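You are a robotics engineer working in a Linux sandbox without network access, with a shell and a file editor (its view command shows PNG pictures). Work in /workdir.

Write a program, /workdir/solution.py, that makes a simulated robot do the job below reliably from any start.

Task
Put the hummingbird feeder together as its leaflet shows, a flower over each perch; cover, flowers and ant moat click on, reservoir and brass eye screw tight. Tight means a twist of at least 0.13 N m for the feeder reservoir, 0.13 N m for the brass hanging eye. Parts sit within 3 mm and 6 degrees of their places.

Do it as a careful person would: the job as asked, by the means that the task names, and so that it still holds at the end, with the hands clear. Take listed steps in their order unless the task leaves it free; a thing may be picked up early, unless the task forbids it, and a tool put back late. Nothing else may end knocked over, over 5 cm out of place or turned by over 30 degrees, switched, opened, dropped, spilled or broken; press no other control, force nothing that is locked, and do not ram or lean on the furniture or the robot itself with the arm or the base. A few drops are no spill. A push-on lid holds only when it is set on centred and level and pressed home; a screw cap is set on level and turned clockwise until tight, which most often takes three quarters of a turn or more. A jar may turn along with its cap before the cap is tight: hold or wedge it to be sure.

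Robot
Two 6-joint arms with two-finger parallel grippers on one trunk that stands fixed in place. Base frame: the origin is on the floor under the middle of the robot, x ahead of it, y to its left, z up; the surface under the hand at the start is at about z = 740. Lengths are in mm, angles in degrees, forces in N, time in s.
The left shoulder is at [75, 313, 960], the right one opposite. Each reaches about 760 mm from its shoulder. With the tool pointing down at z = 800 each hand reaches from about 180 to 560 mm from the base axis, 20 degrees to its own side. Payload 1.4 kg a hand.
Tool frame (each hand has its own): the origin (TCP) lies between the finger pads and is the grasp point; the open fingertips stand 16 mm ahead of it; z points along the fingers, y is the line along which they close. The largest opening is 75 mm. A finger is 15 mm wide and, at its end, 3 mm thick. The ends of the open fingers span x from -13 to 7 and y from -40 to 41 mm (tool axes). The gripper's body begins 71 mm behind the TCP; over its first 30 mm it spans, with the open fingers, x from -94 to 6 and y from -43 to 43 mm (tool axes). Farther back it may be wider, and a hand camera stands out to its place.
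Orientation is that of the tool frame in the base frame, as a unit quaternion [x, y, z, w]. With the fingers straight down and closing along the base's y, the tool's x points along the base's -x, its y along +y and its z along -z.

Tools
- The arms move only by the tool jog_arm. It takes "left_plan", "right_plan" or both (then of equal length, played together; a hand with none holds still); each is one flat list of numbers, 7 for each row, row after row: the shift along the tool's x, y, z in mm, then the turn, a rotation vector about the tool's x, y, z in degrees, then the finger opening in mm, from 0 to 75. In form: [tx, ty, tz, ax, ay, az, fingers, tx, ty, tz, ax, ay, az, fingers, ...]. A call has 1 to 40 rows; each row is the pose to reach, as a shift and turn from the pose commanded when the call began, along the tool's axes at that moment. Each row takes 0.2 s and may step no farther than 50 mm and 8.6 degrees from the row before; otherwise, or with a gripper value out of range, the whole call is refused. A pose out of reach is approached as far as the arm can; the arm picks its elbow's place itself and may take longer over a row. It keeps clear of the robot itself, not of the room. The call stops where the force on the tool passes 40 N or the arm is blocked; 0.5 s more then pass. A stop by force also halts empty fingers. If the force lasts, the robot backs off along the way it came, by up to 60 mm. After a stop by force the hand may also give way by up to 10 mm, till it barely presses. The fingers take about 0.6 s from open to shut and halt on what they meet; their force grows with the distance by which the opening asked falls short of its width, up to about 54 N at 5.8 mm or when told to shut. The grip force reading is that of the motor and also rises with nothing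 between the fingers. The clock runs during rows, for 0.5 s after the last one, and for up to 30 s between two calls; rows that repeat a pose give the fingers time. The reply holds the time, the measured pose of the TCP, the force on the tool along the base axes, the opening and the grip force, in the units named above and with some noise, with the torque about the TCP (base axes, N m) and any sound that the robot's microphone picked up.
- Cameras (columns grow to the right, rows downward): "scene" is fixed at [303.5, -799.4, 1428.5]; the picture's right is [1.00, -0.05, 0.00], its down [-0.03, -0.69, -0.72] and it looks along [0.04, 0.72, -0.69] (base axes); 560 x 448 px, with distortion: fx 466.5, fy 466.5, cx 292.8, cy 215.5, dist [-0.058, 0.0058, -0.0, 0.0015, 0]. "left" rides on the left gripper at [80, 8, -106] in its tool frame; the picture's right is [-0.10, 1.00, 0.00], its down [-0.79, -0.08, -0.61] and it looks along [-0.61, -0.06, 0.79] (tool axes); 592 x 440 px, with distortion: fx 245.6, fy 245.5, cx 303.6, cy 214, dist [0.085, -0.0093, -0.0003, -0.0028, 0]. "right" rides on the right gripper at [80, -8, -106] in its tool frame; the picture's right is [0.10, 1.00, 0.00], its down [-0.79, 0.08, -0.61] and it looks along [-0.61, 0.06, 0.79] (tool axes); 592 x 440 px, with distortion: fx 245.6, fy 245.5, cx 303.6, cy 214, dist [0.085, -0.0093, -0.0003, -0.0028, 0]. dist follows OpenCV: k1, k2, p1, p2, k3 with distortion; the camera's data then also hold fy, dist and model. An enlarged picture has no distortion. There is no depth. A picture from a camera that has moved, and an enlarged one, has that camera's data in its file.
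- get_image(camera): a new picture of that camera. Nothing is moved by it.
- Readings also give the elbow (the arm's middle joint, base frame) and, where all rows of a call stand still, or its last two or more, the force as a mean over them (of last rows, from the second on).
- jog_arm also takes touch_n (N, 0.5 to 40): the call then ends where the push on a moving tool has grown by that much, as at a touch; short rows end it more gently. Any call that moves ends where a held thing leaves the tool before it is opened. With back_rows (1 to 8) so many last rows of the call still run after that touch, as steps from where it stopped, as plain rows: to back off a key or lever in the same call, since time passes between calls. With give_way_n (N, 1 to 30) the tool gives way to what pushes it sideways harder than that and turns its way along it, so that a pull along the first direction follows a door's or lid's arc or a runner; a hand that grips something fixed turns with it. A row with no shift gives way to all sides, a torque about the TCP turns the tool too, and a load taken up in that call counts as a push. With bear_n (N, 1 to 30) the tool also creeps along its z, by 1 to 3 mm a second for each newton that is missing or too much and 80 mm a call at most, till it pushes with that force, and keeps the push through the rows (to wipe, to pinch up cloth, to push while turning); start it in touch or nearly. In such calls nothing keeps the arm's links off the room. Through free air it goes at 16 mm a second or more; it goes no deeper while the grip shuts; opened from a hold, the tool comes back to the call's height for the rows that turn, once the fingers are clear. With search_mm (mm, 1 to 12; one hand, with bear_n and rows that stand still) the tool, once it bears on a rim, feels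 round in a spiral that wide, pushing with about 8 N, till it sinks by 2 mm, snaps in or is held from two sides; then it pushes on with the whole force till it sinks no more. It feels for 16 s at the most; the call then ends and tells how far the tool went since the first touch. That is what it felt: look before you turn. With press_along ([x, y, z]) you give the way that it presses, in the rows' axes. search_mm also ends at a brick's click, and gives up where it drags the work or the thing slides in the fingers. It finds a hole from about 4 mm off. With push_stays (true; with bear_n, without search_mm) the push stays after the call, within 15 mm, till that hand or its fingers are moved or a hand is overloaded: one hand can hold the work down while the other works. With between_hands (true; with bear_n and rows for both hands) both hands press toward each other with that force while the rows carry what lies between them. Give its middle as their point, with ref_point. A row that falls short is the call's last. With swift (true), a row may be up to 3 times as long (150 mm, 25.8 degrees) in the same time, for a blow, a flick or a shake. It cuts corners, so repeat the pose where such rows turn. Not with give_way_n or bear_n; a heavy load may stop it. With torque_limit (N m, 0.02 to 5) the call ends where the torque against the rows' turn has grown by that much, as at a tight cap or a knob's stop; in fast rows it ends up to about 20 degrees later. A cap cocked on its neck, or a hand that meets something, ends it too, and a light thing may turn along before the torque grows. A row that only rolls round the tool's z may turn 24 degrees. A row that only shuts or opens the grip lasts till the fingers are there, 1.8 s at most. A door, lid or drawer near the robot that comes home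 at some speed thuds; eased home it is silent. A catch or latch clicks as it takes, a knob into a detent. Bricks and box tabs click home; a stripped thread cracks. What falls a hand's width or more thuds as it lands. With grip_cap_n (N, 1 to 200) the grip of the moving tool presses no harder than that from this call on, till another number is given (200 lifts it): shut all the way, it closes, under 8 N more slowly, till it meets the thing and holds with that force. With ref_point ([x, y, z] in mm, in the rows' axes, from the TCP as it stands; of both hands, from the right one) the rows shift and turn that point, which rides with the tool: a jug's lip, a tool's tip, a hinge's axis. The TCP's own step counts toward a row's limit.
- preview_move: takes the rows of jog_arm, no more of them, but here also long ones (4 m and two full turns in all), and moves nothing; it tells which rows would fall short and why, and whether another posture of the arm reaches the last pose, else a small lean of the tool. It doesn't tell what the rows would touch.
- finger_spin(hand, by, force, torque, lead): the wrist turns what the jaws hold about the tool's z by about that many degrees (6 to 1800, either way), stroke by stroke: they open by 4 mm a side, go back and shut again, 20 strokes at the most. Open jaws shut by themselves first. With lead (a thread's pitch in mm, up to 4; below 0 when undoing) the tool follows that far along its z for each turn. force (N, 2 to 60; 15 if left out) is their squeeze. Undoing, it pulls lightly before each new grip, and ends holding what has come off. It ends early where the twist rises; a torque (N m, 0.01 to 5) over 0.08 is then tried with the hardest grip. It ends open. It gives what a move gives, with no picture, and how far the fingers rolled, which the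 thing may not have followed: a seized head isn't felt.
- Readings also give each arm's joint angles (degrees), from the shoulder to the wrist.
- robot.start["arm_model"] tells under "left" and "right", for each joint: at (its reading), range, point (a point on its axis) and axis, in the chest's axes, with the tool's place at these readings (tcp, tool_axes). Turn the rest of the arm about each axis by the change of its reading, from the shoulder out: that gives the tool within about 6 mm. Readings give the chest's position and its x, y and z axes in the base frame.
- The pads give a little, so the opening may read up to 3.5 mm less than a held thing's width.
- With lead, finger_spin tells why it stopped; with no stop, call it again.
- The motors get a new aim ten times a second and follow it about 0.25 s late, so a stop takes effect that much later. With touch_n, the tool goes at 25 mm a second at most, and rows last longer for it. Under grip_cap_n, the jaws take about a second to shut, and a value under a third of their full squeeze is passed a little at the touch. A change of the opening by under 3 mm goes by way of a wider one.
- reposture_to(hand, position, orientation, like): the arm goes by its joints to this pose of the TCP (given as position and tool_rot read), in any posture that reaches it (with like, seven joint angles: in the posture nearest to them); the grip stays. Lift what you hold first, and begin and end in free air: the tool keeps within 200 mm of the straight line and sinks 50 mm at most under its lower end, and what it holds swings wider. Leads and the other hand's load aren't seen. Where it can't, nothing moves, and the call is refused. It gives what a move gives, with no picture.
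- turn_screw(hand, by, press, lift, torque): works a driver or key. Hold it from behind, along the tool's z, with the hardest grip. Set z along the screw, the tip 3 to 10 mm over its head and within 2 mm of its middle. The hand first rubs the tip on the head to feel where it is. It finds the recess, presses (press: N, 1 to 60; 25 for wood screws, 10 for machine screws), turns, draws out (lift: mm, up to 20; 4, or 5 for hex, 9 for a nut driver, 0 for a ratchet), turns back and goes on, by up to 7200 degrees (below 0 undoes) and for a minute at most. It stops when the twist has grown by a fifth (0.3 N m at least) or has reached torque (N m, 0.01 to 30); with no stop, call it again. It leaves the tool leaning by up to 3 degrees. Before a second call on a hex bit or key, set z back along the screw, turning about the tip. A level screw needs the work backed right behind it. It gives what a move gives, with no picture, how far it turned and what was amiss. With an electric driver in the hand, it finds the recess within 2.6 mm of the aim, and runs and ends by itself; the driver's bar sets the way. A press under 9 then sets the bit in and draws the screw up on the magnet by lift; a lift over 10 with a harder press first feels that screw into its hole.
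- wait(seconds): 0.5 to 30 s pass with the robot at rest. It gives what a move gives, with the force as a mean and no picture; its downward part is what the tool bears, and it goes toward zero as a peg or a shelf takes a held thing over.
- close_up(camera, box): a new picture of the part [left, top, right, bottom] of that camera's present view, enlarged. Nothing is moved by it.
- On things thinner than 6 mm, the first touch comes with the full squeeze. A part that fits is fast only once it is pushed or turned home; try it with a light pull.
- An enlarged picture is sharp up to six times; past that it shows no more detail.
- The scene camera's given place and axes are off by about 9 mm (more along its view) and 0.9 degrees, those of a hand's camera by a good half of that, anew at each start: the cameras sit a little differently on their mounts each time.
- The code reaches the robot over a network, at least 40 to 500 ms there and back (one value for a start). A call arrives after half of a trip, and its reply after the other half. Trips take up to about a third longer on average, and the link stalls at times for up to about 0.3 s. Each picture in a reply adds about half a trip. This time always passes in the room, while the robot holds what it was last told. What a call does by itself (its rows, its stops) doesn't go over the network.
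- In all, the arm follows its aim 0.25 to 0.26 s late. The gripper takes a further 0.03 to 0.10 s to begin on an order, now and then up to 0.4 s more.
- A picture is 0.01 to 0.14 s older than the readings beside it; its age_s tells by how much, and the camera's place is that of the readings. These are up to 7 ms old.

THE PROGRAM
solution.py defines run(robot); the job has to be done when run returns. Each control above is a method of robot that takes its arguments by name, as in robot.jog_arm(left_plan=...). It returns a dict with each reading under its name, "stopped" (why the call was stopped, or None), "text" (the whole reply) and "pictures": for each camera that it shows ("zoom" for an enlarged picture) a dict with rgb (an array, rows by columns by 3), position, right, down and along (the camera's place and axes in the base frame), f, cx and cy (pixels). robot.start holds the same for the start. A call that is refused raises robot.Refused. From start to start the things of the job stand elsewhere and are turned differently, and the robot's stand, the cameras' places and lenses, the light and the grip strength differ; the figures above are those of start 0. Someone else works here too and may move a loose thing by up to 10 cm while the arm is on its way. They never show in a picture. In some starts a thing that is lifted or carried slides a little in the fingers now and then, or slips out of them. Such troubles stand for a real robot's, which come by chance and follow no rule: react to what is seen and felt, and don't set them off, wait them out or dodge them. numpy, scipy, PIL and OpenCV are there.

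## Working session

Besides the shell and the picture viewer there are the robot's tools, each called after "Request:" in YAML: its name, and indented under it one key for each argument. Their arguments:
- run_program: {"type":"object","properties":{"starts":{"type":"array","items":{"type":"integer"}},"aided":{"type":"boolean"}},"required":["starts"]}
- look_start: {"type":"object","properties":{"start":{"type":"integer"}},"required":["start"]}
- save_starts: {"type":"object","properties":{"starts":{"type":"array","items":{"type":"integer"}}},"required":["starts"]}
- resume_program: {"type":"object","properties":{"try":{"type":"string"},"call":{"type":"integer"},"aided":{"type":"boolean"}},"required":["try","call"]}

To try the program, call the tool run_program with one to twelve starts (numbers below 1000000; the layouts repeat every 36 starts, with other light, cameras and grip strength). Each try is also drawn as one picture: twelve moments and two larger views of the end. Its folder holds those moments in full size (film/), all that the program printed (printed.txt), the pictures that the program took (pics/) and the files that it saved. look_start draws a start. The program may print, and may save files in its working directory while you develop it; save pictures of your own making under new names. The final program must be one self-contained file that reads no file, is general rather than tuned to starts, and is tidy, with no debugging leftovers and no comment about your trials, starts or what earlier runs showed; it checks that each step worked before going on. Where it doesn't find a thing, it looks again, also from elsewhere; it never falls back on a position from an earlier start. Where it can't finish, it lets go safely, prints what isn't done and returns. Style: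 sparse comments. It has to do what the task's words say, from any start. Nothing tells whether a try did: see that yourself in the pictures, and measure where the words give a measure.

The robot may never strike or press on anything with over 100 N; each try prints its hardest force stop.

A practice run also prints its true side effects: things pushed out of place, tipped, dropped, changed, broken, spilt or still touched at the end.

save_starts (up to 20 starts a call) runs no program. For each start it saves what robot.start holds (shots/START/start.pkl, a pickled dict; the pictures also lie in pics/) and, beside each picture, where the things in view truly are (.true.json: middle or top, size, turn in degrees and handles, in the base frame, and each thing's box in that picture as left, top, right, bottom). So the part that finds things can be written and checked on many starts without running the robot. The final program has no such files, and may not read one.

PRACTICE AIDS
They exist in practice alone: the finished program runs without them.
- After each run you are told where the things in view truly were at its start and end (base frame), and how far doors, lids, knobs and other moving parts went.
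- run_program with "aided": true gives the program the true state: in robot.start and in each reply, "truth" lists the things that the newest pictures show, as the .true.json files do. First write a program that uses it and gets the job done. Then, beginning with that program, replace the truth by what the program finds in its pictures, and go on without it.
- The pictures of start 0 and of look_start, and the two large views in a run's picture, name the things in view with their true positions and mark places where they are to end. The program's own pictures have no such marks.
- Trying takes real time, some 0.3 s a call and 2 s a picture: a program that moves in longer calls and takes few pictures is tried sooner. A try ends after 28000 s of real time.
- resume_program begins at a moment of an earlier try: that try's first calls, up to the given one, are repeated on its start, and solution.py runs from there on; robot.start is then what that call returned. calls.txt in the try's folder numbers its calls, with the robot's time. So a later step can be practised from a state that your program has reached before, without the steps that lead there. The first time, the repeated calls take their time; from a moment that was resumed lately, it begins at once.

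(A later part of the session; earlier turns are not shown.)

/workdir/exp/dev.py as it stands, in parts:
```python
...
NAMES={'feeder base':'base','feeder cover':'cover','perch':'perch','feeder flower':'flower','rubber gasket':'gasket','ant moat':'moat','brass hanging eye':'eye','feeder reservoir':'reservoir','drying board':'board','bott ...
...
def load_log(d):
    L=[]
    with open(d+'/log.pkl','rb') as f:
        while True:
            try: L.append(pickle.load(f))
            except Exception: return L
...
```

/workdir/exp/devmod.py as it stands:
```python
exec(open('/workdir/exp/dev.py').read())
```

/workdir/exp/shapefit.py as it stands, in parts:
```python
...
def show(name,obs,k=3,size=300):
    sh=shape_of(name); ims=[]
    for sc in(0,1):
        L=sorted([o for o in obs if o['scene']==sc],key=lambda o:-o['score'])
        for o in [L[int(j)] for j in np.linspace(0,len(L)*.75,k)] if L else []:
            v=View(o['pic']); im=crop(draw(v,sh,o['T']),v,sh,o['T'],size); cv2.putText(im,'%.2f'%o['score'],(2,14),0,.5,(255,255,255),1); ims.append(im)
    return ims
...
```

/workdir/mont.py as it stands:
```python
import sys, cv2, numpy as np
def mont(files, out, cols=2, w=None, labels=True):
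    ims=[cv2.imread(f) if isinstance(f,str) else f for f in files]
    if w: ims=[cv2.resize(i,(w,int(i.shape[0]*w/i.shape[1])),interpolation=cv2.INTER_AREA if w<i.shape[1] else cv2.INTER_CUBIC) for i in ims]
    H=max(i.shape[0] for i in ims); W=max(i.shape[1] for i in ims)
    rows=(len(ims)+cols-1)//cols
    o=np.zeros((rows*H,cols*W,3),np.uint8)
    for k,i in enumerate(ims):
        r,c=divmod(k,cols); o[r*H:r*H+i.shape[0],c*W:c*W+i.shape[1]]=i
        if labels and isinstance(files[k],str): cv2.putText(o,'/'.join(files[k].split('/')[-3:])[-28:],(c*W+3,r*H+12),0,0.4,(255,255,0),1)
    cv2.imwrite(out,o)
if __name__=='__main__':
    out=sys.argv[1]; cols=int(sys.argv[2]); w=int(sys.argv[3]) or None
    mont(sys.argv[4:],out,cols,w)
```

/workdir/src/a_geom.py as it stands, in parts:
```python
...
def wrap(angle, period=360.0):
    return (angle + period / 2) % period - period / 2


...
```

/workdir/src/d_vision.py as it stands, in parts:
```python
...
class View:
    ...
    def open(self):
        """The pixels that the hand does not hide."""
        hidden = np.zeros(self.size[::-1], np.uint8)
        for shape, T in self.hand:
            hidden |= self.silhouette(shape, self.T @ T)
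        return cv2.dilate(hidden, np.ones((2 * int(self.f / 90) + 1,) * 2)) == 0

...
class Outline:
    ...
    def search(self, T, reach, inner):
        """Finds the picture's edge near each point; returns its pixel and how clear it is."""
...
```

```bash
cd /workdir; cat > exp/show.py <<'E'
import sys,re
# show.py run from to [pattern-to-drop]
d=sys.argv[1]; a=int(sys.argv[2]); b=int(sys.argv[3]); drop=sys.argv[4] if len(sys.argv)>4 else 'guess|found|fit locate|mount|errors'
for l in open('/workdir/runs/%s/say.txt'%d):
    m=re.match(r'\[(\d+) ',l)
    if m and a<=int(m.group(1))<=b and not re.search(drop,l):
        l=re.sub(r'^\[(\d+) \d+s \d+c\]',r'\1',l.rstrip()); l=l.replace('np.float64','').replace('array','').replace('score ','').replace('shown ','')
        l=re.sub(r'(?<=\d\.\d)\d(?=[^\[]*\])','',l); l=re.sub(r' +',' ',l).replace('[ ','[').replace(' ]',']')
        print(l[:200])
E
for s in 6 12 16; do echo == $s; n=$(grep -m1 TROUBLE runs/042_start$s/say.txt | sed 's/^\[\([0-9]*\).*/\1/'); python3 exp/show.py 042_start$s 70 $n 'guess|found|fit |mount|shows|at grasp'; done
```

```text
== 6
73 errors left [0.0 0.0 -0.0 -1.4 1.1 0.8 0.4 -0.0 -0.0 0.0 0.1 0.0 0.3 3.5 0.0 0.2 -0.3 -0.]
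73 survey errors bas 9 boa 7 sta 9 lea 8 cov 7 per 9 per 7 per 12 per 10 flo 9 flo 10 flo 6 flo 8 gas 7 res 11 moa 6 eye 10
73 base stays 15.1
73 ===== cover
76 plan cover [344. 119. 756.] tilt 0 cost 3.1 right lean -10 w 42 open 64 tool 10 > 10
86 gripped 40.5 of 42.0
103 peck cover [0. 0.] hover [0.6 0.2 9.9] landed [-0.8 -0.4 5.5] then [-0.9 -0.5 1.0] [-0.2 0.3 0.1]
105 HEARD snap
105 push 5 [-2.0 -1.0 -2.0 0.0 0.2 -0.1] [0.5 0.2 5.5] 1
110 cover turn -0.1
111 ===== perch
115 plan perch [554. 30. 747.] tilt 23 cost 15.1 right lean -50 w 14 open 36 tool 27 > 27 VIA [282. -78.]
126 gripped 12.8 of 14.0
135 set down perch [282. -78.] [-1.1 -0.7 -1.4 0.1 -0.0 0.0] [-0.2 -1. 4.2]
141 plan perch [274. -64. 747.] tilt 23 cost 2.2 right lean -10 w 14 open 36 tool 13 > 10
141 route right spare 10.3 ends -3.2 stops 1
151 gripped 12.9 of 14.0
164 peck perch [0. 0.] hover [2.3 1.1 17.9] landed [1.8 0.7 15.0] then [0.3 -0.2 9.6] [0.3 1. 1.6]
174 peck perch [0. 0.] hover [-0.1 -0.5 13.7] landed [-0.9 -1.0 12.9] then [-0.5 -0.8 7.2] [-0.6 0.3 1.1]
176 push 2 [-0.7 -0.9 -0.2 -0.4 -0.4 -0.1] [-0.4 -0.4 4.4] 0
182 ===== perch
185 plan perch [356. 0. 747.] tilt 23 cost 3.2 right lean -20 w 14 open 36 tool 3 > 20
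192 gripped 12.8 of 14.0
208 peck perch [0. 0.] hover [0.8 0.2 17.6] landed [-0.6 -0.3 13.7] then [0.5 0.0 7.8] [0.3 0.1 0.8]
210 push 2 [-0.0 -0.2 1.4 -0.0 -0.1 -0.0] [-2.2 -0.5 5.5] 0
216 ===== perch
219 plan perch [265. -509. 748.] tilt 21 cost 1.9 right lean 0 w 14 open 36 tool 21 > 0
228 gripped 12.7 of 14.0
230 hold 0.32, other 0.42
233 hold 0.33, other 0.47
243 peck perch [0. 0.] hover [3.1 0.7 15.5] landed [2.9 0.6 13.0] then [3.4 0.5 12.1] [-0.4 -1.2 6.]
252 peck perch [0. 0.] hover [1.0 0.4 14.0] landed [-0.0 0.2 11.5] then [0.3 0.3 11.2] [-0.7 -1.2 2.9]
256 hold 0.40, other 0.41
262 peck perch [0. -0.7] hover [1.8 -0.0 15.2] landed [0.2 -0.4 11.3] then [0.5 -0.3 10.6] [0.1 -0.5 5.6]
271 peck perch [-1. 0.] hover [0.8 0.4 14.9] landed [-0.6 -0.2 11.4] then [-0.7 -0.4 10.8] [-0.1 -0.6 5.1]
277 peck perch [0.7 0.7] hover [1.9 0.9 13.9] landed [2.4 1. 12.2] then [2.5 1.0 11.4] [0.3 -1.7 3.5]
281 hold 0.41, other 0.42
286 peck perch [0.5 1.] hover [2.6 1.5 15.5] landed [1.1 1.1 11.9] then [1.3 1.1 11.6] [-0.4 -1.2 3.2]
296 peck perch [-0.7 1.] hover [2.0 1.4 14.5] landed [0.9 1.2 12.1] then [1.2 1.2 11.5] [0.3 -0.2 5.7]
306 peck perch [-0.7 1.] hover [1.6 1.6 14.4] landed [0.8 1.3 12.5] then [0.8 1.1 11.7] [-0.1 -1.1 3.8]
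310 hold 0.40, other 0.43
317 peck perch [-1. 1.] hover [1.2 1.1 15.6] landed [0.1 0.8 12.1] then [-0.0 0.8 11.1] [-0.2 -0.6 5.4]
327 peck perch [1. -0.7] hover [2. -0.6 14.8] landed [0.1 -1.1 10.7] then [0.6 -0.9 10.2] [0. -0.8 4.1]
337 peck perch [-1.2 0.7] hover [1.0 1.0 15.6] landed [-0.2 0.6 12.2] then [0.1 0.7 11.5] [0. -0.6 4.7]
341 hold 0.40, other 0.41
348 peck perch [1.5 -0.5] hover [4.0 -0.0 15.5] landed [2.3 -0.5 11.2] then [2.4 -0.5 11.0] [-0.3 -0.8 2.7]
351 TROUBLE the perch did not find its hole enter:83 < fit_part:100 < step:280 < assemble:305
== 12
74 errors left [0.1 0.2 0.2 -0.6 0.3 1.3 0.3 0.2 -0.3 -0. -0.1 -0.0 2.0 5.1 1.8 -0.1 0.3 -0.]
74 survey errors bas 3 boa 4 sta 4 lea 7 cov 3 per 1 per 4 per 6 per 6 flo 4 flo 4 flo 5 flo 5 gas 6 res 2 moa 11 eye 5
74 move base [340. 25.] 27.6 for 140.9 ['cover']
80 plan cover [398. -10. 757.] tilt 0 cost 0.6 left lean 0 w 42 open 64 tool 0 > 0
92 gripped 40.5 of 42.0
101 set down cover [365. 325.] [-2.9 -1.0 -1.8 -0.6 0.6 0.2] [0.5 -0.2 0.8]
104 plan base [577. -143. 754.] tilt 0 cost 0.7 right lean 0 w 3.2 open 25.2 tool 0 > 0
115 gripped 4.0 of 3.2
117 hold 0.21, other 0.66
122 hold 0.57, other 0.63
124 set down base [340. 25.] [1.1 -0.3 0.5 -0.0 -0.3 -0.1] [1.5 0.7 4.5]
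131 ===== cover
134 plan cover [364. 321. 756.] tilt 0 cost 0.5 left lean 0 w 42 open 64 tool 0 > 0
144 gripped 40.7 of 42.0
160 peck cover [0. 0.] hover [2.7 -0.4 11.1] landed [-0.0 1.8 4.0] then [-0.5 2.1 0.7] [0.3 -1. 1.8]
162 HEARD snap
162 push 5 [-1.5 3. -0.7 0.2 0.1 -0.0] [2. -0.8 4.5] 1
167 cover turn -1.0
168 ===== perch
172 plan perch [398. -209. 747.] tilt 23 cost 2.1 right lean -10 w 14 open 36 tool 13 > 10
180 gripped 12.7 of 14.0
198 peck perch [0. 0.] hover [5.4 4.5 28.9] landed [0.4 0.0 13.1] then [0.3 -0.0 7.5] [0.3 -0.2 1.3]
200 push 2 [0.4 0.0 2.9 -0.4 0.2 -0.1] [2. 0.7 6.5] 0
206 ===== perch
211 plan perch [667. -352. 747.] tilt 24 cost 20.7 right lean -30 w 14 open 28 tool 38 > 12 VIA [387. -184.]
220 gripped 12.7 of 14.0
229 set down perch [387. -184.] [-3.6 -1.1 0.0 -0.1 0.4 -0.0] [0.1 0.8 6.9]
235 plan perch [368. -170. 747.] tilt 23 cost 3.5 right lean -10 w 14 open 36 tool 13 > 10
245 gripped 13.0 of 14.0
258 peck perch [0. 0.] hover [0.9 1.4 15.8] landed [0.0 0.1 12.7] then [0.0 0.1 12.5] [-0.1 -0.1 5.8]
268 peck perch [0. -0.2] hover [0.2 -0.0 11.0] landed [-0.1 -0.5 10.0] then [-0.0 -0.4 9.4] [-1.4 -2.5 3.4]
272 hold 0.63, other 0.64
278 peck perch [0.7 -0.2] hover [0.5 -0.1 11.3] landed [0.3 -0.4 10.5] then [0.1 -0.7 9.4] [-0.1 0.8 5.8]
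285 peck perch [-1. 0.2] hover [-1.1 0.5 11.7] landed [-1.6 -0.0 10.3] then [-1.6 -0.1 9.9] [0.9 0.9 4.7]
295 peck perch [1.2 0.2] hover [0.0 -1.1 8.7] landed [0.2 -0.8 9.1] then [0.1 -1.0 5.6] [0.8 -0.2 0.9]
297 push 2 [-0.6 -2.1 -1.9 -0.1 -0.3 0.2] [-1.3 -1.8 3.4] 0
303 ===== perch
307 plan perch [315. -530. 748.] tilt 22 cost 3.6 right lean 0 w 14 open 36 tool 22 > 0
317 gripped 12.8 of 14.0
331 peck perch [0. 0.] hover [0.9 1.2 16.2] landed [-0.2 -0.3 11.9] then [-0.5 -0.7 6.5] [0. 0.5 1.2]
333 push 2 [-0.9 -1.3 0.5 0.5 0.0 -0.] [-0.6 -0.4 5.5] 0
339 ===== perch
342 plan perch [652. -452. 747.] tilt 23 cost 19.5 right lean -20 w 14 open 36 tool 43 > 20 VIA [313. -228.]
351 gripped 13.3 of 14.0
359 set down perch [313. -228.] [-1.6 -0.4 0.7 0.1 0.4 -0.1] [-0.7 -1.3 8.7]
365 plan perch [300. -212. 747.] tilt 23 cost 4.6 right lean -10 w 14 open 36 tool 13 > 10
375 gripped 12.8 of 14.0
391 peck perch [0. 0.] hover [0.7 1.0 13.7] landed [0.1 -0.1 10.3] then [-0. -0.5 6.3] [0.1 0.4 1.5]
393 push 2 [-0.1 -1.1 -0.0 -0.0 0.4 0.5] [-0.5 -0.3 5.] 0
399 ===== flower
403 plan flower [301. -117. 751.] tilt 0 cost 0.8 right lean 0 w 27 open 49 tool 0 > 0
412 gripped 23.9 of 27.0
428 peck flower [0. 0.] hover [0.8 1.2 14.2] landed [-0.0 -0.4 9.8] then [0.3 0.1 9.6] [0.2 -0.3 3.4]
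437 peck flower [0.5 0.2] hover [0.7 0.7 10.7] landed [0.3 0.0 8.8] then [0.4 0.1 7.8] [-0.9 -1. 3.5]
440 hold 0.68, other 0.70
445 peck flower [-0.2 1.] hover [0.5 1.9 11.8] landed [-0.1 0.7 8.4] then [0.1 1.2 8.3] [-1.1 -0.6 3.7]
452 peck flower [0.5 -1.] hover [0.9 0.0 11.8] landed [0.4 -1.0 8.4] then [0.6 -0.5 8.1] [0.2 0. 4.4]
460 peck flower [1.2 0.5] hover [2.2 2.4 13.2] landed [1.3 0.8 8.7] then [1.5 1.3 8.5] [-0.6 -0.5 3.6]
464 hold 0.65, other 0.66
471 peck flower [-1.2 0.] hover [-0.3 1.2 11.0] landed [-0.8 0.3 9.0] then [-0.8 0.2 8.7] [-0.3 -0.1 5.]
481 peck flower [-1. -1.2] hover [0.2 1.0 11.9] landed [-0.4 -0.0 9.1] then [-0.4 -0.2 8.9] [-0.3 -0.5 3.4]
491 peck flower [-1. -1.2] hover [-0.2 0.5 12.7] landed [-1.1 -1.1 9.] then [-1.1 -1.1 8.6] [0.3 -1. 5.1]
502 peck flower [1.5 -0.5] hover [2.3 1.0 14.0] landed [1.5 -0.4 9.8] then [1.7 -0.0 9.0] [0.1 -1.1 5.1]
510 peck flower [0. 1.7] hover [0.6 3.1 11.9] landed [0.2 2.2 9.3] then [0.5 2.8 9.1] [-0.3 -0.6 5.]
520 peck flower [-1.5 1.2] hover [-0.4 3.1 12.4] landed [-1.3 2.1 9.5] then [-1.5 2.5 9.2] [-0.1 0.1 4.4]
524 hold 0.70, other 0.75
530 peck flower [-2. 0.2] hover [-0.9 1.9 12.7] landed [-1.7 0.4 9.3] then [-1.5 0.7 9.1] [-0.4 -0.2 6.3]
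533 TROUBLE the flower did not find its hole enter:83 < fit_part:100 < step:280 < assemble:305
== 16
74 errors right [-0.1 -0.0 -0.1 -1.2 -0.4 5.0 -0.3 0.1 -0.0 -0.1 -0.1 0. -3.2 -3.1 0.9 -0.4 -0.2 -0.0]
74 survey errors bas 5 boa 1 sta 7 lea 7 cov 4 per 8 per 7 per 3 per 1 flo 5 flo 2 flo 3 flo 3 gas 8 res 15 moa 9 eye 5
74 base stays 9.0
74 ===== cover
78 plan cover [329. 264. 756.] tilt 0 cost 0.5 left lean 0 w 42 open 64 tool 0 > 0
86 gripped 41.1 of 42.0
101 peck cover [0. 0.] hover [0.1 -1.0 8.8] landed [-2.0 1.0 2.8] then [-2.3 1.3 0.5] [-0.7 -0.5 2.2]
103 HEARD snap
103 push 5 [-2.1 1.1 -0.8 0.0 0.9 -0.1] [-0.4 0.8 5.8] 1
108 cover turn -0.7
109 ===== perch
113 plan perch [350. -80. 747.] tilt 24 cost 3.9 right lean 0 w 14 open 36 tool 24 > 0
123 gripped 13.0 of 14.0
138 peck perch [0. 0.] hover [0.8 1.2 15.2] landed [-0.4 -0.2 11.6] then [-0.7 -0.5 6.3] [-0.4 0. 0.7]
140 push 2 [-1.0 -1.1 -0.5 -0.0 0.2 0.0] [-1.4 0.2 4.7] 0
146 ===== perch
151 plan perch [534. 119. 747.] tilt 22 cost 3.6 left lean 0 w 14 open 36 tool 22 > 0
159 gripped 12.8 of 14.0
175 peck perch [0. 0.] hover [1.7 -1.4 14.6] landed [0.3 -0.5 12.2] then [0.4 -0.5 11.9] [-0.1 -0.1 9.8]
182 peck perch [-0.2 0.2] hover [1.7 -0.7 15.3] landed [-1.0 1.0 10.2] then [-1.2 1.2 5.2] [0.5 0.3 2.]
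184 push 2 [-1.4 1.5 -0.9 -0.1 0.4 0.2] [0.2 -0.9 4.5] 0
190 ===== perch
194 plan perch [250. -323. 747.] tilt 23 cost 13.6 right lean 30 w 14 open 36 tool 7 > 7 VIA [410. -455.]
194 route right spare -2.5 ends 14.2 stops 3
204 gripped 13.0 of 14.0
212 set down perch [410. -455.] [-0.6 1.1 -0.0 0.4 -0.3 -0.0] [-0.2 -0.6 4.1]
218 plan perch [410. -439. 747.] tilt 24 cost 4.4 right lean 0 w 14 open 36 tool 24 > 0
226 gripped 13.3 of 14.0
233 TROUBLE the base is not where it was locate:108 < sight:82 < enter:50 < fit_part:100 < step:280 < assemble:305
```

View /workdir/runs/042_start16/film.png

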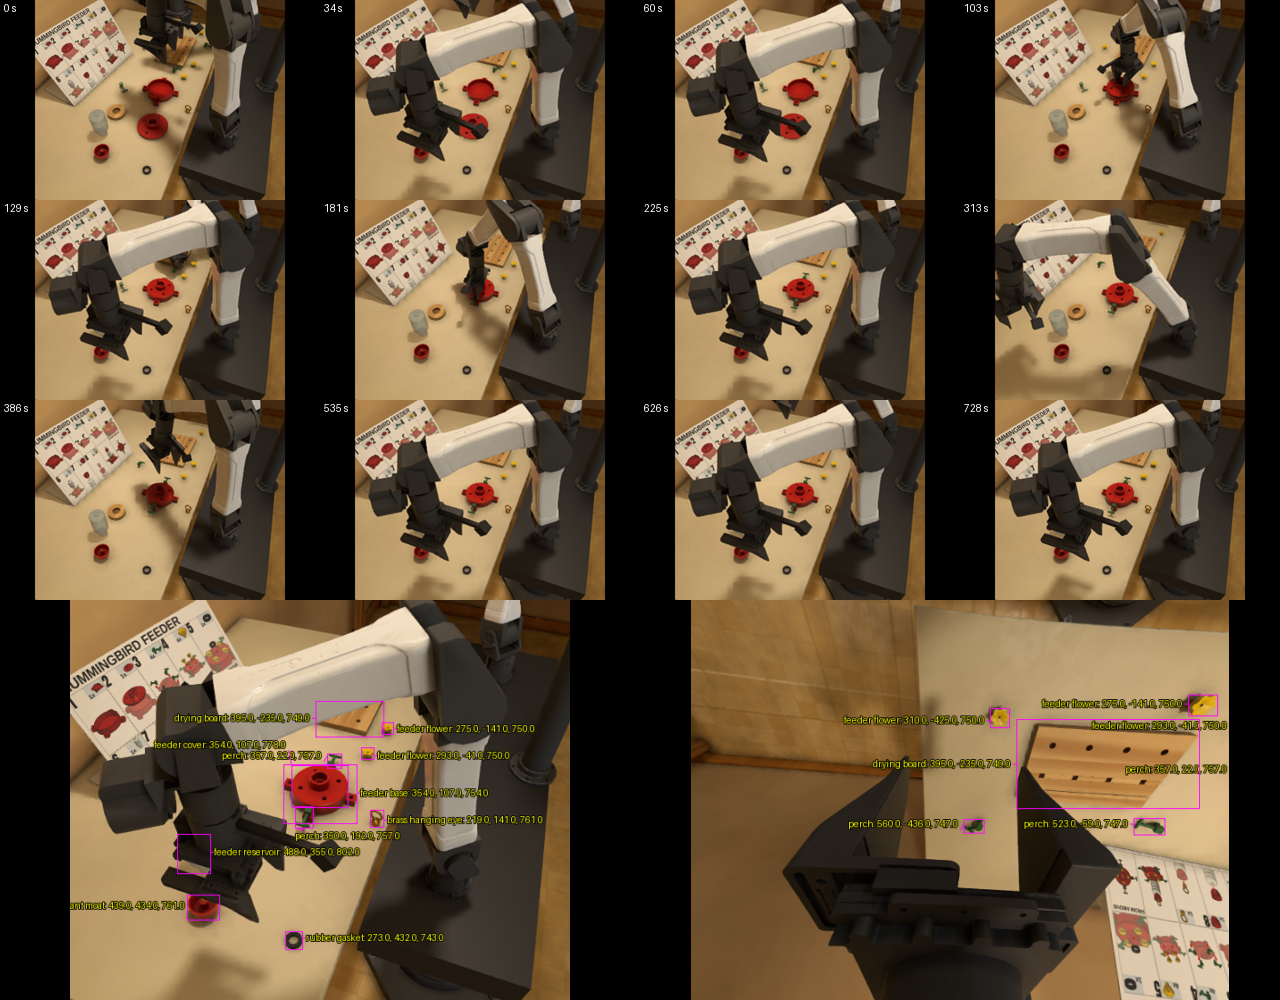

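```bash
cd /workdir; ls runs/042_start12/dbg | tail -75 | tr '\n' ' '; python3 exp/show.py 042_start16 218 240 xxx
```

```text
289_base.jpg 302_base.jpg 303_seated_perch.jpg 307_locate_perch.jpg 310_perch.jpg 319_held_perch.jpg 322_held_perch.jpg 323_base.jpg 325_base.jpg 338_base.jpg 339_seated_perch.jpg 342_locate_perch.jpg 345_perch.jpg 353_held_perch.jpg 356_held_perch.jpg 365_locate_perch.jpg 368_perch.jpg 377_held_perch.jpg 381_held_perch.jpg 382_base.jpg 386_base.jpg 398_base.jpg 399_seated_perch.jpg 403_locate_flower.jpg 406_flower.jpg 414_held_flower.jpg 418_held_flower.jpg 419_base.jpg 422_base.jpg 432_base.jpg 440_held_flower.jpg 441_base.jpg 448_base.jpg 456_base.jpg 464_held_flower.jpg 465_base.jpg 475_base.jpg 485_base.jpg 495_held_flower.jpg 496_base.jpg 506_base.jpg 514_base.jpg 524_held_flower.jpg 525_base.jpg 539_held_flower.jpg 581_locate_base.jpg 584_locate_base.jpg 587_locate_base.jpg 624_locate_base.jpg 627_locate_base.jpg 630_locate_base.jpg 667_locate_base.jpg 670_locate_base.jpg 673_locate_base.jpg 710_locate_base.jpg 713_locate_base.jpg 716_locate_base.jpg 753_locate_base.jpg 756_locate_base.jpg 759_locate_base.jpg 796_locate_base.jpg 799_locate_base.jpg 802_locate_base.jpg 839_locate_base.jpg 842_locate_base.jpg 845_locate_base.jpg 882_locate_base.jpg 885_locate_base.jpg 888_locate_base.jpg 925_locate_base.jpg 928_locate_base.jpg 931_locate_base.jpg 968_locate_base.jpg 971_locate_base.jpg 974_locate_base.jpg 218 guess 0.76 z 11.9 -> 0.93 overlap 0.94
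218 guess 0.65 z 14.4 -> 0.51 overlap 0.80
218 guess 0.62 z 13.0 -> 0.61 overlap 0.83
218 guess 0.49 z 20.7 -> 0.26 overlap 0.51
218 fit locate perch 0.93 1.00 [0.7 -0.1 -0.3 -0.8 0.6 -0.3]
218 plan perch [410. -439. 747.] tilt 24 cost 4.4 right lean 0 w 14 open 36 tool 24 > 0
221 fit perch 1.00 1.00 [1.4 1.0 -0.4 0.1 0.0 0.3]
225 at grasp [-0.6 0.7 -0.0 0.5 0.1 -0.0]
226 gripped 13.3 of 14.0
228 fit held perch 0.98 0.80 [-0.9 0.5 -0.3 0.8 0.8 0.0]
231 fit held perch 0.99 0.79 [-0.5 -0.1 0.6 0.5 -0.6 0.4]
232 fit base 0.12 0.49 [-0.0 -0.5 -0.3 -0.1 -0.0 0.3]
233 fit locate base 0.00 0.00 [0. 0. 0. 0. 0. 0.]
233 TROUBLE the base is not where it was locate:108 < sight:82 < enter:50 < fit_part:100 < step:280 < assemble:305
239 fit held perch 0.97 0.80 [0.2 0.0 -0.4 0.0 0.0 -0.3]
```

```bash
cd /workdir/runs/042_start12/dbg; python3 /workdir/mont.py /workdir/tmp/m.png 3 560 418_held_flower.jpg 422_base.jpg 440_held_flower.jpg 441_base.jpg 496_base.jpg 524_held_flower.jpg; cd /workdir; python3 exp/show.py 042_start12 403 533 'peck'; cat src/d_vision.py
```

```text
403 guess 0.74 z 6.5 -> 0.90 overlap 0.73
403 guess 0.70 z 3.3 -> 0.30 overlap 0.67
403 guess 0.69 z 0.0 -> 0.92 overlap 0.73
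403 guess 0.64 z 21.0 -> 0.28 overlap 0.61
403 fit locate flower 0.92 1.00 [2.0 1.2 1.9 -0.5 0.3 -7.9]
403 plan flower [301. -117. 751.] tilt 0 cost 0.8 right lean 0 w 27 open 49 tool 0 > 0
406 fit flower 0.88 1.00 [-1.2 -0.5 0.3 0.0 0.2 0.3]
411 at grasp [0.0 0.4 0.9 0.1 -0.1 -0.]
412 gripped 23.9 of 27.0
414 fit held flower 0.85 0.65 [-2.0 -0.5 -1.0 -0.4 -0.0 -0.0]
418 fit held flower 0.83 0.65 [0. -0.0 0.0 0.3 -0.1 0.2]
419 fit base 0.84 0.71 [0.3 0.9 -0.8 0.2 -0.0 2.0]
422 fit base 0.89 0.67 [-0.3 0.1 -0.0 0.3 -0.0 2.2]
432 fit base 0.92 0.67 [-0.1 0.5 0.9 0.3 0.0 0.0]
440 hold 0.68, other 0.70
440 fit held flower 0.68 0.65 [0.2 0.0 -0.6 -0.1 -0.0 -0.0]
441 fit base 0.92 0.67 [0.0 0.0 0.3 0.3 -0. 0.0]
448 fit base 0.92 0.67 [0.0 0.1 0.2 0.3 0.0 -0.0]
456 fit base 0.93 0.67 [-0.0 -0.0 -0.1 0.2 0.0 0.1]
464 hold 0.65, other 0.66
464 fit held flower 0.65 0.65 [0.3 0.1 -0.3 -0.1 0.2 -0.0]
465 fit base 0.92 0.67 [-0.0 0.1 0.3 0.2 0.0 0.0]
475 fit base 0.91 0.67 [0. 0.1 0.0 0.2 0.0 -0.]
485 fit base 0.91 0.67 [-0.0 -0.1 0.1 0.1 0.0 0.]
495 fit held flower 0.81 0.65 [0.2 -0.0 -0.4 0.1 0.2 0.0]
496 fit base 0.91 0.67 [-0.1 -0.0 0.0 0.1 0.0 -0.]
506 fit base 0.92 0.67 [0.0 0.0 0.1 0.1 0.0 -0.0]
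514 fit base 0.90 0.67 [0.0 0.1 -0.0 0.1 0.0 -0.0]
524 hold 0.70, other 0.75
524 fit held flower 0.70 0.66 [0.0 -0. -0.1 -0.0 0.0 -0.0]
525 fit base 0.90 0.67 [-0.4 0.2 0.3 0.1 0.0 0.1]
533 TROUBLE the flower did not find its hole enter:83 < fit_part:100 < step:280 < assemble:305
# ---------------------------------------------------------------- pictures

TABLE_COLOUR = np.array([1.14, 1.0, 0.74])
# For each colour: a mix of red, green and blue that the table lacks, and its least share of the brightness.
KEYS = {
    "red": ((1.0, -1.55, 0.55), 0.22),
    "green": ((-1.0, 1.55, -0.55), 0.22),
    "yellow": ((0.0, 0.62, -1.0), 0.2),
    "brass": ((0.0, 0.62, -1.0), 0.18),
    "clear": ((-0.65, 0.0, 1.0), 0.045),
    "black": ((-0.33, -0.34, -0.33), 0.0),
    "dark": ((-0.6, -0.4, 0.0), 0.0),
}
# The range of log(blue / green), and the most of log(red / green).
BLUENESS = {"paper": (-0.23, 0.2, 0.3), "table": (-0.46, -0.23, 0.3), "wood": (-0.9, -0.47, 0.55)}


def soft(x):
    return np.clip(0.5 + 0.5 * x, 0, 1)


def likeness(rgb, colour):
    """How much the pixels look like a colour, from 0 to 1."""
    r, g, b = rgb[..., 0], rgb[..., 1], rgb[..., 2]
    bright = (r + g + b) / 3 + 4
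    if colour in BLUENESS:
        blue, red = np.log((b + 1) / (g + 1)), np.log((r + 1) / (g + 1))
        low, high, reddest = BLUENESS[colour]
        return soft(np.minimum(np.minimum(blue - low, high - blue), reddest - red) / 0.04) * (bright > 55)
    if colour == "black":
        return soft(np.log(80 / bright) / 0.4) * soft((0.5 - np.abs(np.log((r + 3) / (g + 3)) - 0.25)) / 0.15)
    if colour == "dark":
        return soft(np.log(85 / bright) / 0.7)
    mix, least = KEYS[colour]
    p = soft(((mix[0] * r + mix[1] * g + mix[2] * b) / bright - least) / (0.06 if colour == "clear" else 0.09))
    if colour in ("yellow", "brass"):
        p = p * soft((2.3 - r / (g + 2)) / 0.2)
    return p


class View:
    """A picture and the pose T of the camera that took it."""

    def __init__(self, picture, balance=1.0):
        self.rgb = cv2.GaussianBlur(picture["rgb"].astype(np.float32), (0, 0), 0.7) * np.float32(balance)
        self.glare = picture["rgb"].max(2) > 248
        self.size = np.array(self.rgb.shape[1::-1])
        self.f = picture["f"]
        self.scale = np.array([self.f, picture.get("fy", self.f)])
        self.centre = np.array([picture["cx"], picture["cy"]]) + PIXEL_ORIGIN
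        self.dist = np.array(picture.get("dist", np.zeros(5)), float)
        axes = np.array([picture["right"], picture["down"], picture["along"]], float).T
        self.T = pose(Rotation.from_matrix(axes).as_matrix(), picture["position"])
        self.screens, self.hand = [], []

    def open(self):
        """The pixels that the hand does not hide."""
        hidden = np.zeros(self.size[::-1], np.uint8)
        for shape, T in self.hand:
            hidden |= self.silhouette(shape, self.T @ T)
        return cv2.dilate(hidden, np.ones((2 * int(self.f / 90) + 1,) * 2)) == 0

    def hide(self, shape, T, spare):
        """Notes a shape that may hide others, give or take spare mm."""
        self.screens.append((shape.screen(inv(self.T) @ T), spare))

    def unhide(self):
        """Forgets all that may hide things but the hand."""
        self.screens = [(shape.screen(T), spare) for (shape, T), spare in zip(self.hand, (0.8, 2.0))]

    def pixels(self, points):
        """Pixels of points in the camera's frame."""
        x, y = (points[..., :2] / np.maximum(points[..., 2:], 1.0)).T
        k1, k2, p1, p2, _ = self.dist
        r2 = np.minimum(x * x + y * y, 4.0)
        radial = 1 + k1 * r2 + k2 * r2 * r2
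        return np.array([x * radial + 2 * p1 * x * y + p2 * (r2 + 2 * x * x),
                         y * radial + 2 * p2 * x * y + p1 * (r2 + 2 * y * y)]).T * self.scale + self.centre

    def project(self, points):
        return self.pixels(apply(inv(self.T), points))

    def inside(self, pixels, border=0):
        return ((pixels >= border) & (pixels <= self.size - 1 - border)).all(-1)

    def rays(self, pixels):
        x = (np.asarray(pixels, float).reshape(-1, 1, 2) - self.centre) / self.scale
        x = cv2.undistortPoints(x, np.eye(3), self.dist)[:, 0]
        return unit(np.c_[x, np.ones(len(x))]) @ self.T[:3, :3].T

    def on_level(self, pixels, z):
        rays = self.rays(pixels)
        return self.T[:3, 3] + rays * (z - self.T[2, 3]) / np.minimum(rays[:, 2:], -1e-3)

    def sample(self, pixels):
        u = np.asarray(pixels, np.float32)
        return cv2.remap(self.rgb, u[..., 0], u[..., 1], cv2.INTER_LINEAR, borderMode=cv2.BORDER_REPLICATE)

    def lookup(self, points, *layers):
        """The values of pixel maps at a grid of points; 0 outside the picture."""
        P = apply(inv(self.T), points.reshape(-1, 3))
        u = np.where(P[:, 2:] > 0.4 * norm(P, axis=1)[:, None], self.pixels(P), -9)
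        u = u.astype(np.float32).reshape(*points.shape[:2], 2)
        return [cv2.remap(layer.astype(np.float32), u[..., 0], u[..., 1], cv2.INTER_LINEAR) for layer in layers]

    def silhouette(self, shape, T, shrink=1):
        mask = np.zeros(self.size[::-1] // shrink, np.uint8)
        corners = np.round((self.project(apply(T, shape.V)) + 0.5) * 16 / shrink - 8).clip(-1e5, 1e5)
        facing = np.sum(shape.N * (shape.V[shape.F[:, 0]] - apply(inv(T), self.T[:3, 3])), 1) < 0
        for triangle in corners.astype(np.int32)[shape.F[facing]]:
            cv2.fillConvexPoly(mask, triangle, 1, shift=4)
        return mask


class Outline:
    """The edges of a shape that a view should show, sampled as points on the shape."""

    def __init__(self, view, shape, T, spacing=5.0):
        self.view, self.colour = view, shape.colour
        C = inv(view.T) @ T
        P, across, (rim, grazing, line), (edge, along) = shape.edges(C, spacing / view.f)
        normal = unit(view.pixels(P + 0.01 * across) - view.pixels(P))
        step = across * norm(P, axis=1)[:, None] / view.f
        screen = shape.screen(C)
        keep = np.flatnonzero(P[:, 2] > 10)
        keep = keep[~covered(screen, P[keep], 0.7)]
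        self.whole = max(len(keep), 1)
        keep = keep[view.inside(view.pixels(P[keep]), 3)]
        for other, spare in view.screens:
            for side in (-1, 1):
                clear = P[keep] + side * (spare * across[keep] + 2 * step[keep])
                keep = keep[~covered(other, clear, -6.0)]
        self.points, self.normal = apply(inv(C), P[keep]), normal[keep]
        self.edge, self.along = edge[keep], along[keep]  # dev
        outer = rim[keep] & ~covered(screen, P[keep] + 2.5 * step[keep])
        # A wall seen at a glancing angle mirrors the table, so the colour may end at either of its edges.
        self.outer = outer | (grazing[keep] & ~rim[keep])
        self.stripe = line[keep] & (shape.colour == "clear")
        self.worth = np.where(outer & ~grazing[keep] | self.stripe, 1.0, 0.35)

    def search(self, T, reach, inner):
        """Finds the picture's edge near each point; returns its pixel and how clear it is."""
        view = self.view
        at = view.project(apply(T, self.points))
        step = max(0.7, reach / 14)
        offsets = np.arange(-int(reach / step) - 4, int(reach / step) + 5) * step
        line = at[:, None] + offsets[:, None] * self.normal[:, None]
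        tangent = self.normal[:, None, ::-1] * (1.3, -1.3)
        rgb = (view.sample(line) + view.sample(line + tangent) + view.sample(line - tangent)) / 3
        like, key, bright = likeness(rgb, self.colour), rgb @ np.float32(KEYS[self.colour][0]), rgb.mean(2) + 12
        level = (bright[:, :-6] + bright[:, 6:]) / 2
        drop = (key[:, 2:-4] - key[:, 4:-2]) / level
        score = np.clip(drop, 0, None) * np.clip(like[:, :-6] - like[:, 6:], 0, 1) * self.outer[:, None] * 6
        if self.colour == "clear":
            red = (rgb[..., 0] - rgb[..., 1]) / bright
            ridge = red[:, 3:-3] - np.maximum(red[:, :-6], red[:, 6:])
            score = np.where(self.stripe[:, None], 5 * np.clip(ridge, 0, None), 2.5 * score)
        if inner:
            change = norm(rgb[:, 2:-4] - rgb[:, 4:-2], axis=2) / level
            plain = 2 * change * np.maximum(like[:, :-6], like[:, 6:] * ~self.outer[:, None])
            score = np.where((score.max(1) > 0.25)[:, None], score, np.minimum(plain, 0.25 + 0.1 * plain))
        offsets = offsets[3:-3]
        k = 1 + np.argmax((np.sqrt(score) * np.exp(-0.5 * (offsets / reach) ** 2))[:, 1:-1], 1)
        a, b, c = (score[np.arange(len(k)), k + d] for d in (-1, 0, 1))
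        fine = np.clip(0.5 * (a - c) / np.minimum(a - 2 * b + c, -1e-6), -1, 1)
        out = offsets[k] + fine * step + EDGE_BIAS * self.outer
        return at + out[:, None] * self.normal, np.clip((b - 0.06) / 0.4, 0, 1)

    def misfit(self, T, found):
        """Each point's distance from its edge in pixels, and its change with a nudge of T."""
        view, world = self.view, apply(T, self.points)
        P = apply(inv(view.T), world)
        at = view.pixels(P)
        slope = np.stack([np.sum((view.pixels(P + 0.01 * d) - at) * self.normal, 1) * 100
                          for d in view.T[:3, :3]], 1)
        return (np.sum((found - at) * self.normal, 1),
                np.c_[slope, np.radians(np.cross(world - T[:3, 3], slope))])


class Fit:
    """A shape's pose T, how well it is known (info), and the share of its edges that agree (score)."""

    def __init__(self, T, info=np.zeros((6, 6)), score=0.0, shown=0.0):
        self.T, self.info, self.score, self.shown = T, info, score, shown

    def blend(self, T, spread):
        """The pose that best agrees with the fit and with T, which is known to within spread."""
        prior = np.diag(1.0 / np.square(spread))
        return nudged(self.T, np.linalg.solve(self.info + prior, prior @ gap(self.T, T)))


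def fit(views, shapes, T, reach=4.0, slack=(8, 8, 8, 10, 10, 10), rounds=7):
    """Moves a shape until its edges lie on those of the views; slack is how far off T may be.

    A glossy rim makes a part look thinner or thicker, so the outline may also swell by some tenths of a mm.
    """
    prior, anchor, swell = np.diag(1.0 / np.square(np.r_[slack, 0.2])), T, 0.0
    for n in range(rounds):
        late = n >= rounds - 3
        matches = []
        for view, shape in zip(views, shapes if isinstance(shapes, list) else [shapes] * len(views)):
            per_mm = view.f / norm(T[:3, 3] - view.T[:3, 3])
            pixels = max(2.5, per_mm * max(0.55, reach * 0.55 ** max(n - 1, 0)))
            outline = Outline(view, shape, T, np.clip(shape.radius * per_mm / (40 if late else 16), 1.5, 12))
            if len(outline.points) > 5:
                matches.append((outline, per_mm, pixels / 3) + outline.search(T, pixels, late))
        if not matches:
            return Fit(T)
        for _ in range(3):
            info, pull = np.zeros((7, 7)), np.zeros(7)
            agree = seen = whole = 0
            for outline, per_mm, spread, found, clear in matches:
                error, slope = outline.misfit(T, found)
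                error, slope = error - swell * per_mm * outline.outer, np.c_[slope, per_mm * outline.outer]
                worth = outline.worth
                weight = np.sqrt(worth) * clear / (1 + (error / spread) ** 2) ** 2 / spread ** 2 * min(1, 40 / len(error))
                info += slope.T @ (slope * weight[:, None])
                pull += slope.T @ (error * weight)
                agree += worth @ ((np.abs(error) < max(1.6, 0.3 * per_mm)) & (clear > 0.25))
                seen += worth.sum()
                whole += worth.sum() * outline.whole / len(error)
            step = np.linalg.solve(info + prior, pull + prior @ np.r_[gap(T, anchor), -swell])
            T, swell = nudged(T, step[:6]), swell + step[6]
    info = info[:6, :6] - np.outer(info[6, :6], info[6, :6]) / (info[6, 6] + prior[6, 6])
    return Fit(T, info, agree / seen, seen / whole)
```

View /workdir/tmp/m.png

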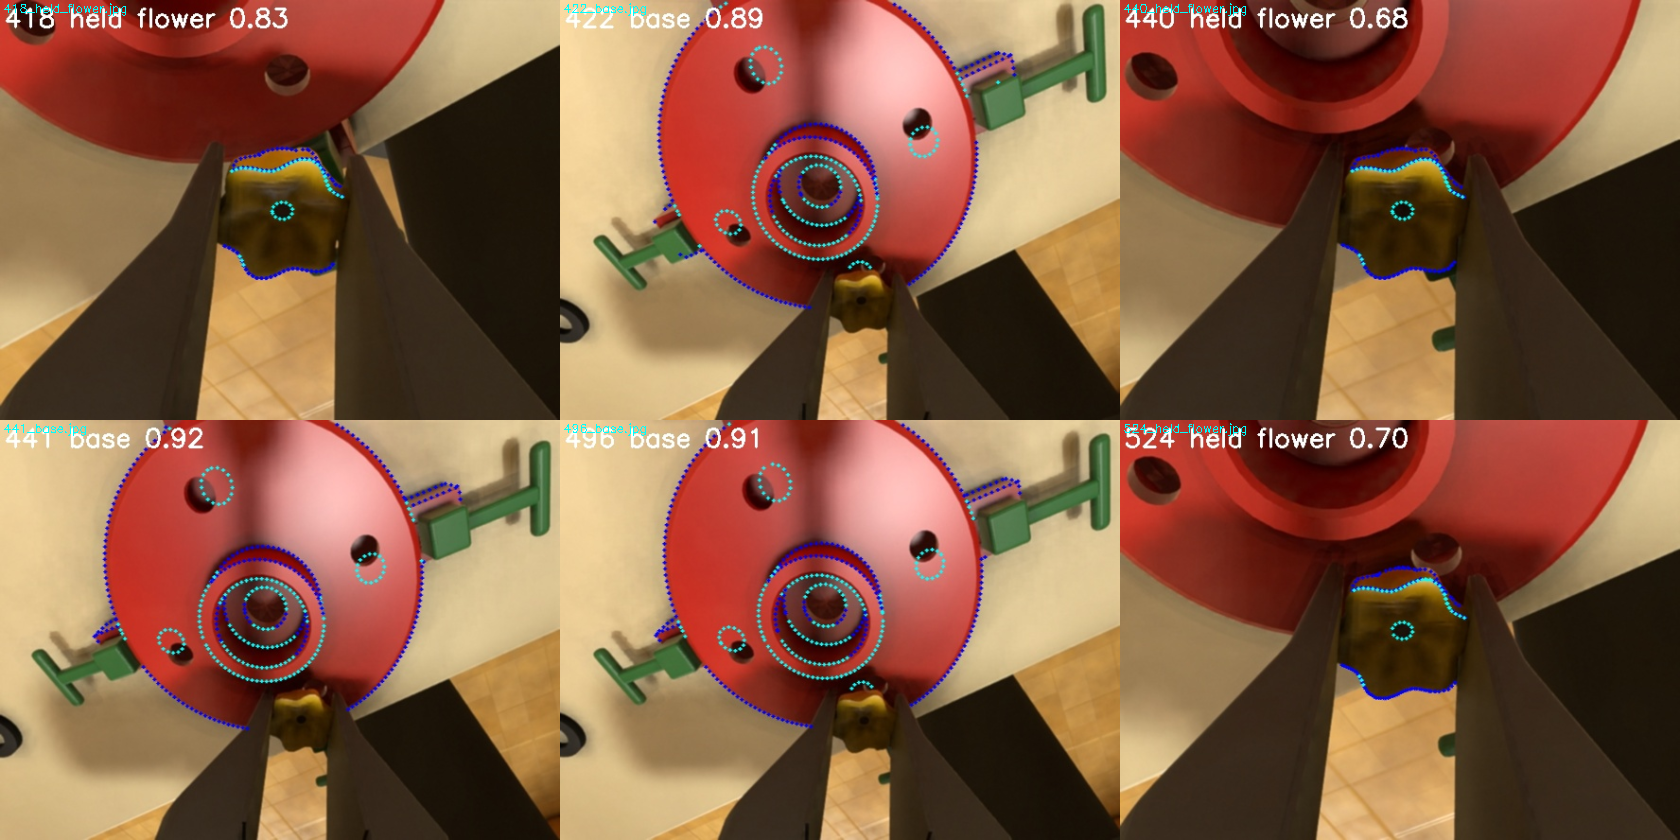

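```bash
cd /workdir; cat > tmp/y1.py <<'E'
import sys; sys.path.insert(0,'/workdir/exp')
from devmod import *
for d in sys.argv[1:]:
    n=0; last=None; out=[]
    for name,k,r in load_log('runs/'+d):
        if name=='note': continue
        n+=1
        if r.get('pictures'):
            t={NAMES[x['name']]:x for x in r['truth']}
            if 'base' in t and 'cover' in t:
                s=(tuple(t['base']['centre'][:2]),t['base']['yaw'],t['cover']['centre'][2],t['cover']['yaw'])
                if s!=last: out.append('%d:(%d,%d)%d z%d %d rel %d'%(n,*s[0],*s[1:],wrap(s[3]-s[1],90)))
                last=s
    print(d,' | '.join(out))
E
python3 tmp/y1.py 042_start2 042_start6 042_start12 042_start16; python3 mont.py tmp/m.png 4 420 runs/042_start{2,6,12,16}/dbg/*holes.jpg runs/042_start2/dbg/364_base.jpg runs/042_start6/dbg/342_base.jpg runs/042_start12/dbg/338_base.jpg runs/042_start16/dbg/232_base.jpg
```

```text
042_start2 6:(399,-27)66 z756 83 rel 17 | 85:(395,-27)70 z756 83 rel 13 | 88:(300,5)47 z756 83 rel 36 | 98:(305,-2)44 z756 83 rel 39 | 113:(305,-2)44 z800 83 rel 39 | 116:(305,-2)44 z815 34 rel -10 | 120:(305,-2)44 z787 35 rel -9 | 130:(305,-2)44 z788 35 rel -9 | 142:(306,-2)44 z778 34 rel -10 | 163:(305,-3)45 z778 35 rel -10 | 297:(308,-5)43 z778 33 rel -10 | 305:(308,-4)43 z778 33 rel -10 | 313:(307,-4)43 z778 33 rel -10 | 322:(307,-3)42 z778 33 rel -9 | 330:(307,0)41 z778 31 rel -10 | 338:(307,1)40 z778 30 rel -10 | 347:(306,3)39 z778 29 rel -10 | 355:(305,6)37 z778 27 rel -10 | 363:(304,9)35 z778 25 rel -10 | 377:(303,12)33 z778 23 rel -10
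042_start6 6:(481,-131)-174 z756 -129 rel -45 | 88:(481,-131)-174 z791 -129 rel -45 | 91:(481,-131)-174 z809 162 rel -24 | 97:(481,-131)-174 z789 161 rel -25 | 110:(480,-132)-174 z778 161 rel -25 | 168:(481,-132)-175 z778 160 rel -25 | 215:(478,-131)-174 z778 162 rel -24 | 266:(478,-130)-174 z778 162 rel -24 | 274:(478,-130)-173 z778 162 rel -25 | 300:(478,-129)-173 z778 162 rel -25 | 356:(478,-128)-173 z778 162 rel -25
042_start12 6:(574,-142)5 z756 -175 rel 0 | 94:(574,-142)5 z793 -175 rel 0 | 98:(574,-142)5 z789 36 rel 31 | 108:(574,-142)5 z756 36 rel 31 | 117:(577,-148)-3 z756 36 rel 39 | 122:(328,21)51 z756 36 rel -15 | 131:(341,26)78 z756 36 rel -42 | 146:(341,26)78 z799 36 rel -42 | 149:(341,26)78 z816 -4 rel 8 | 154:(341,26)78 z789 -4 rel 8 | 167:(340,29)78 z778 -4 rel 8 | 205:(340,31)78 z778 -4 rel 8 | 272:(339,31)78 z778 -4 rel 8 | 282:(339,29)78 z778 -4 rel 8 | 289:(339,28)78 z778 -4 rel 8 | 302:(334,23)80 z778 -2 rel 8 | 338:(334,22)79 z778 -3 rel 8 | 398:(333,19)81 z778 -1 rel 8
042_start16 6:(362,79)97 z756 79 rel -18 | 88:(362,79)97 z800 79 rel -18 | 91:(362,79)97 z816 -52 rel 31 | 95:(362,79)97 z788 -50 rel 33 | 108:(361,80)97 z778 -51 rel 32 | 189:(361,81)97 z778 -51 rel 32 | 231:(354,107)92 z778 -56 rel 32
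```

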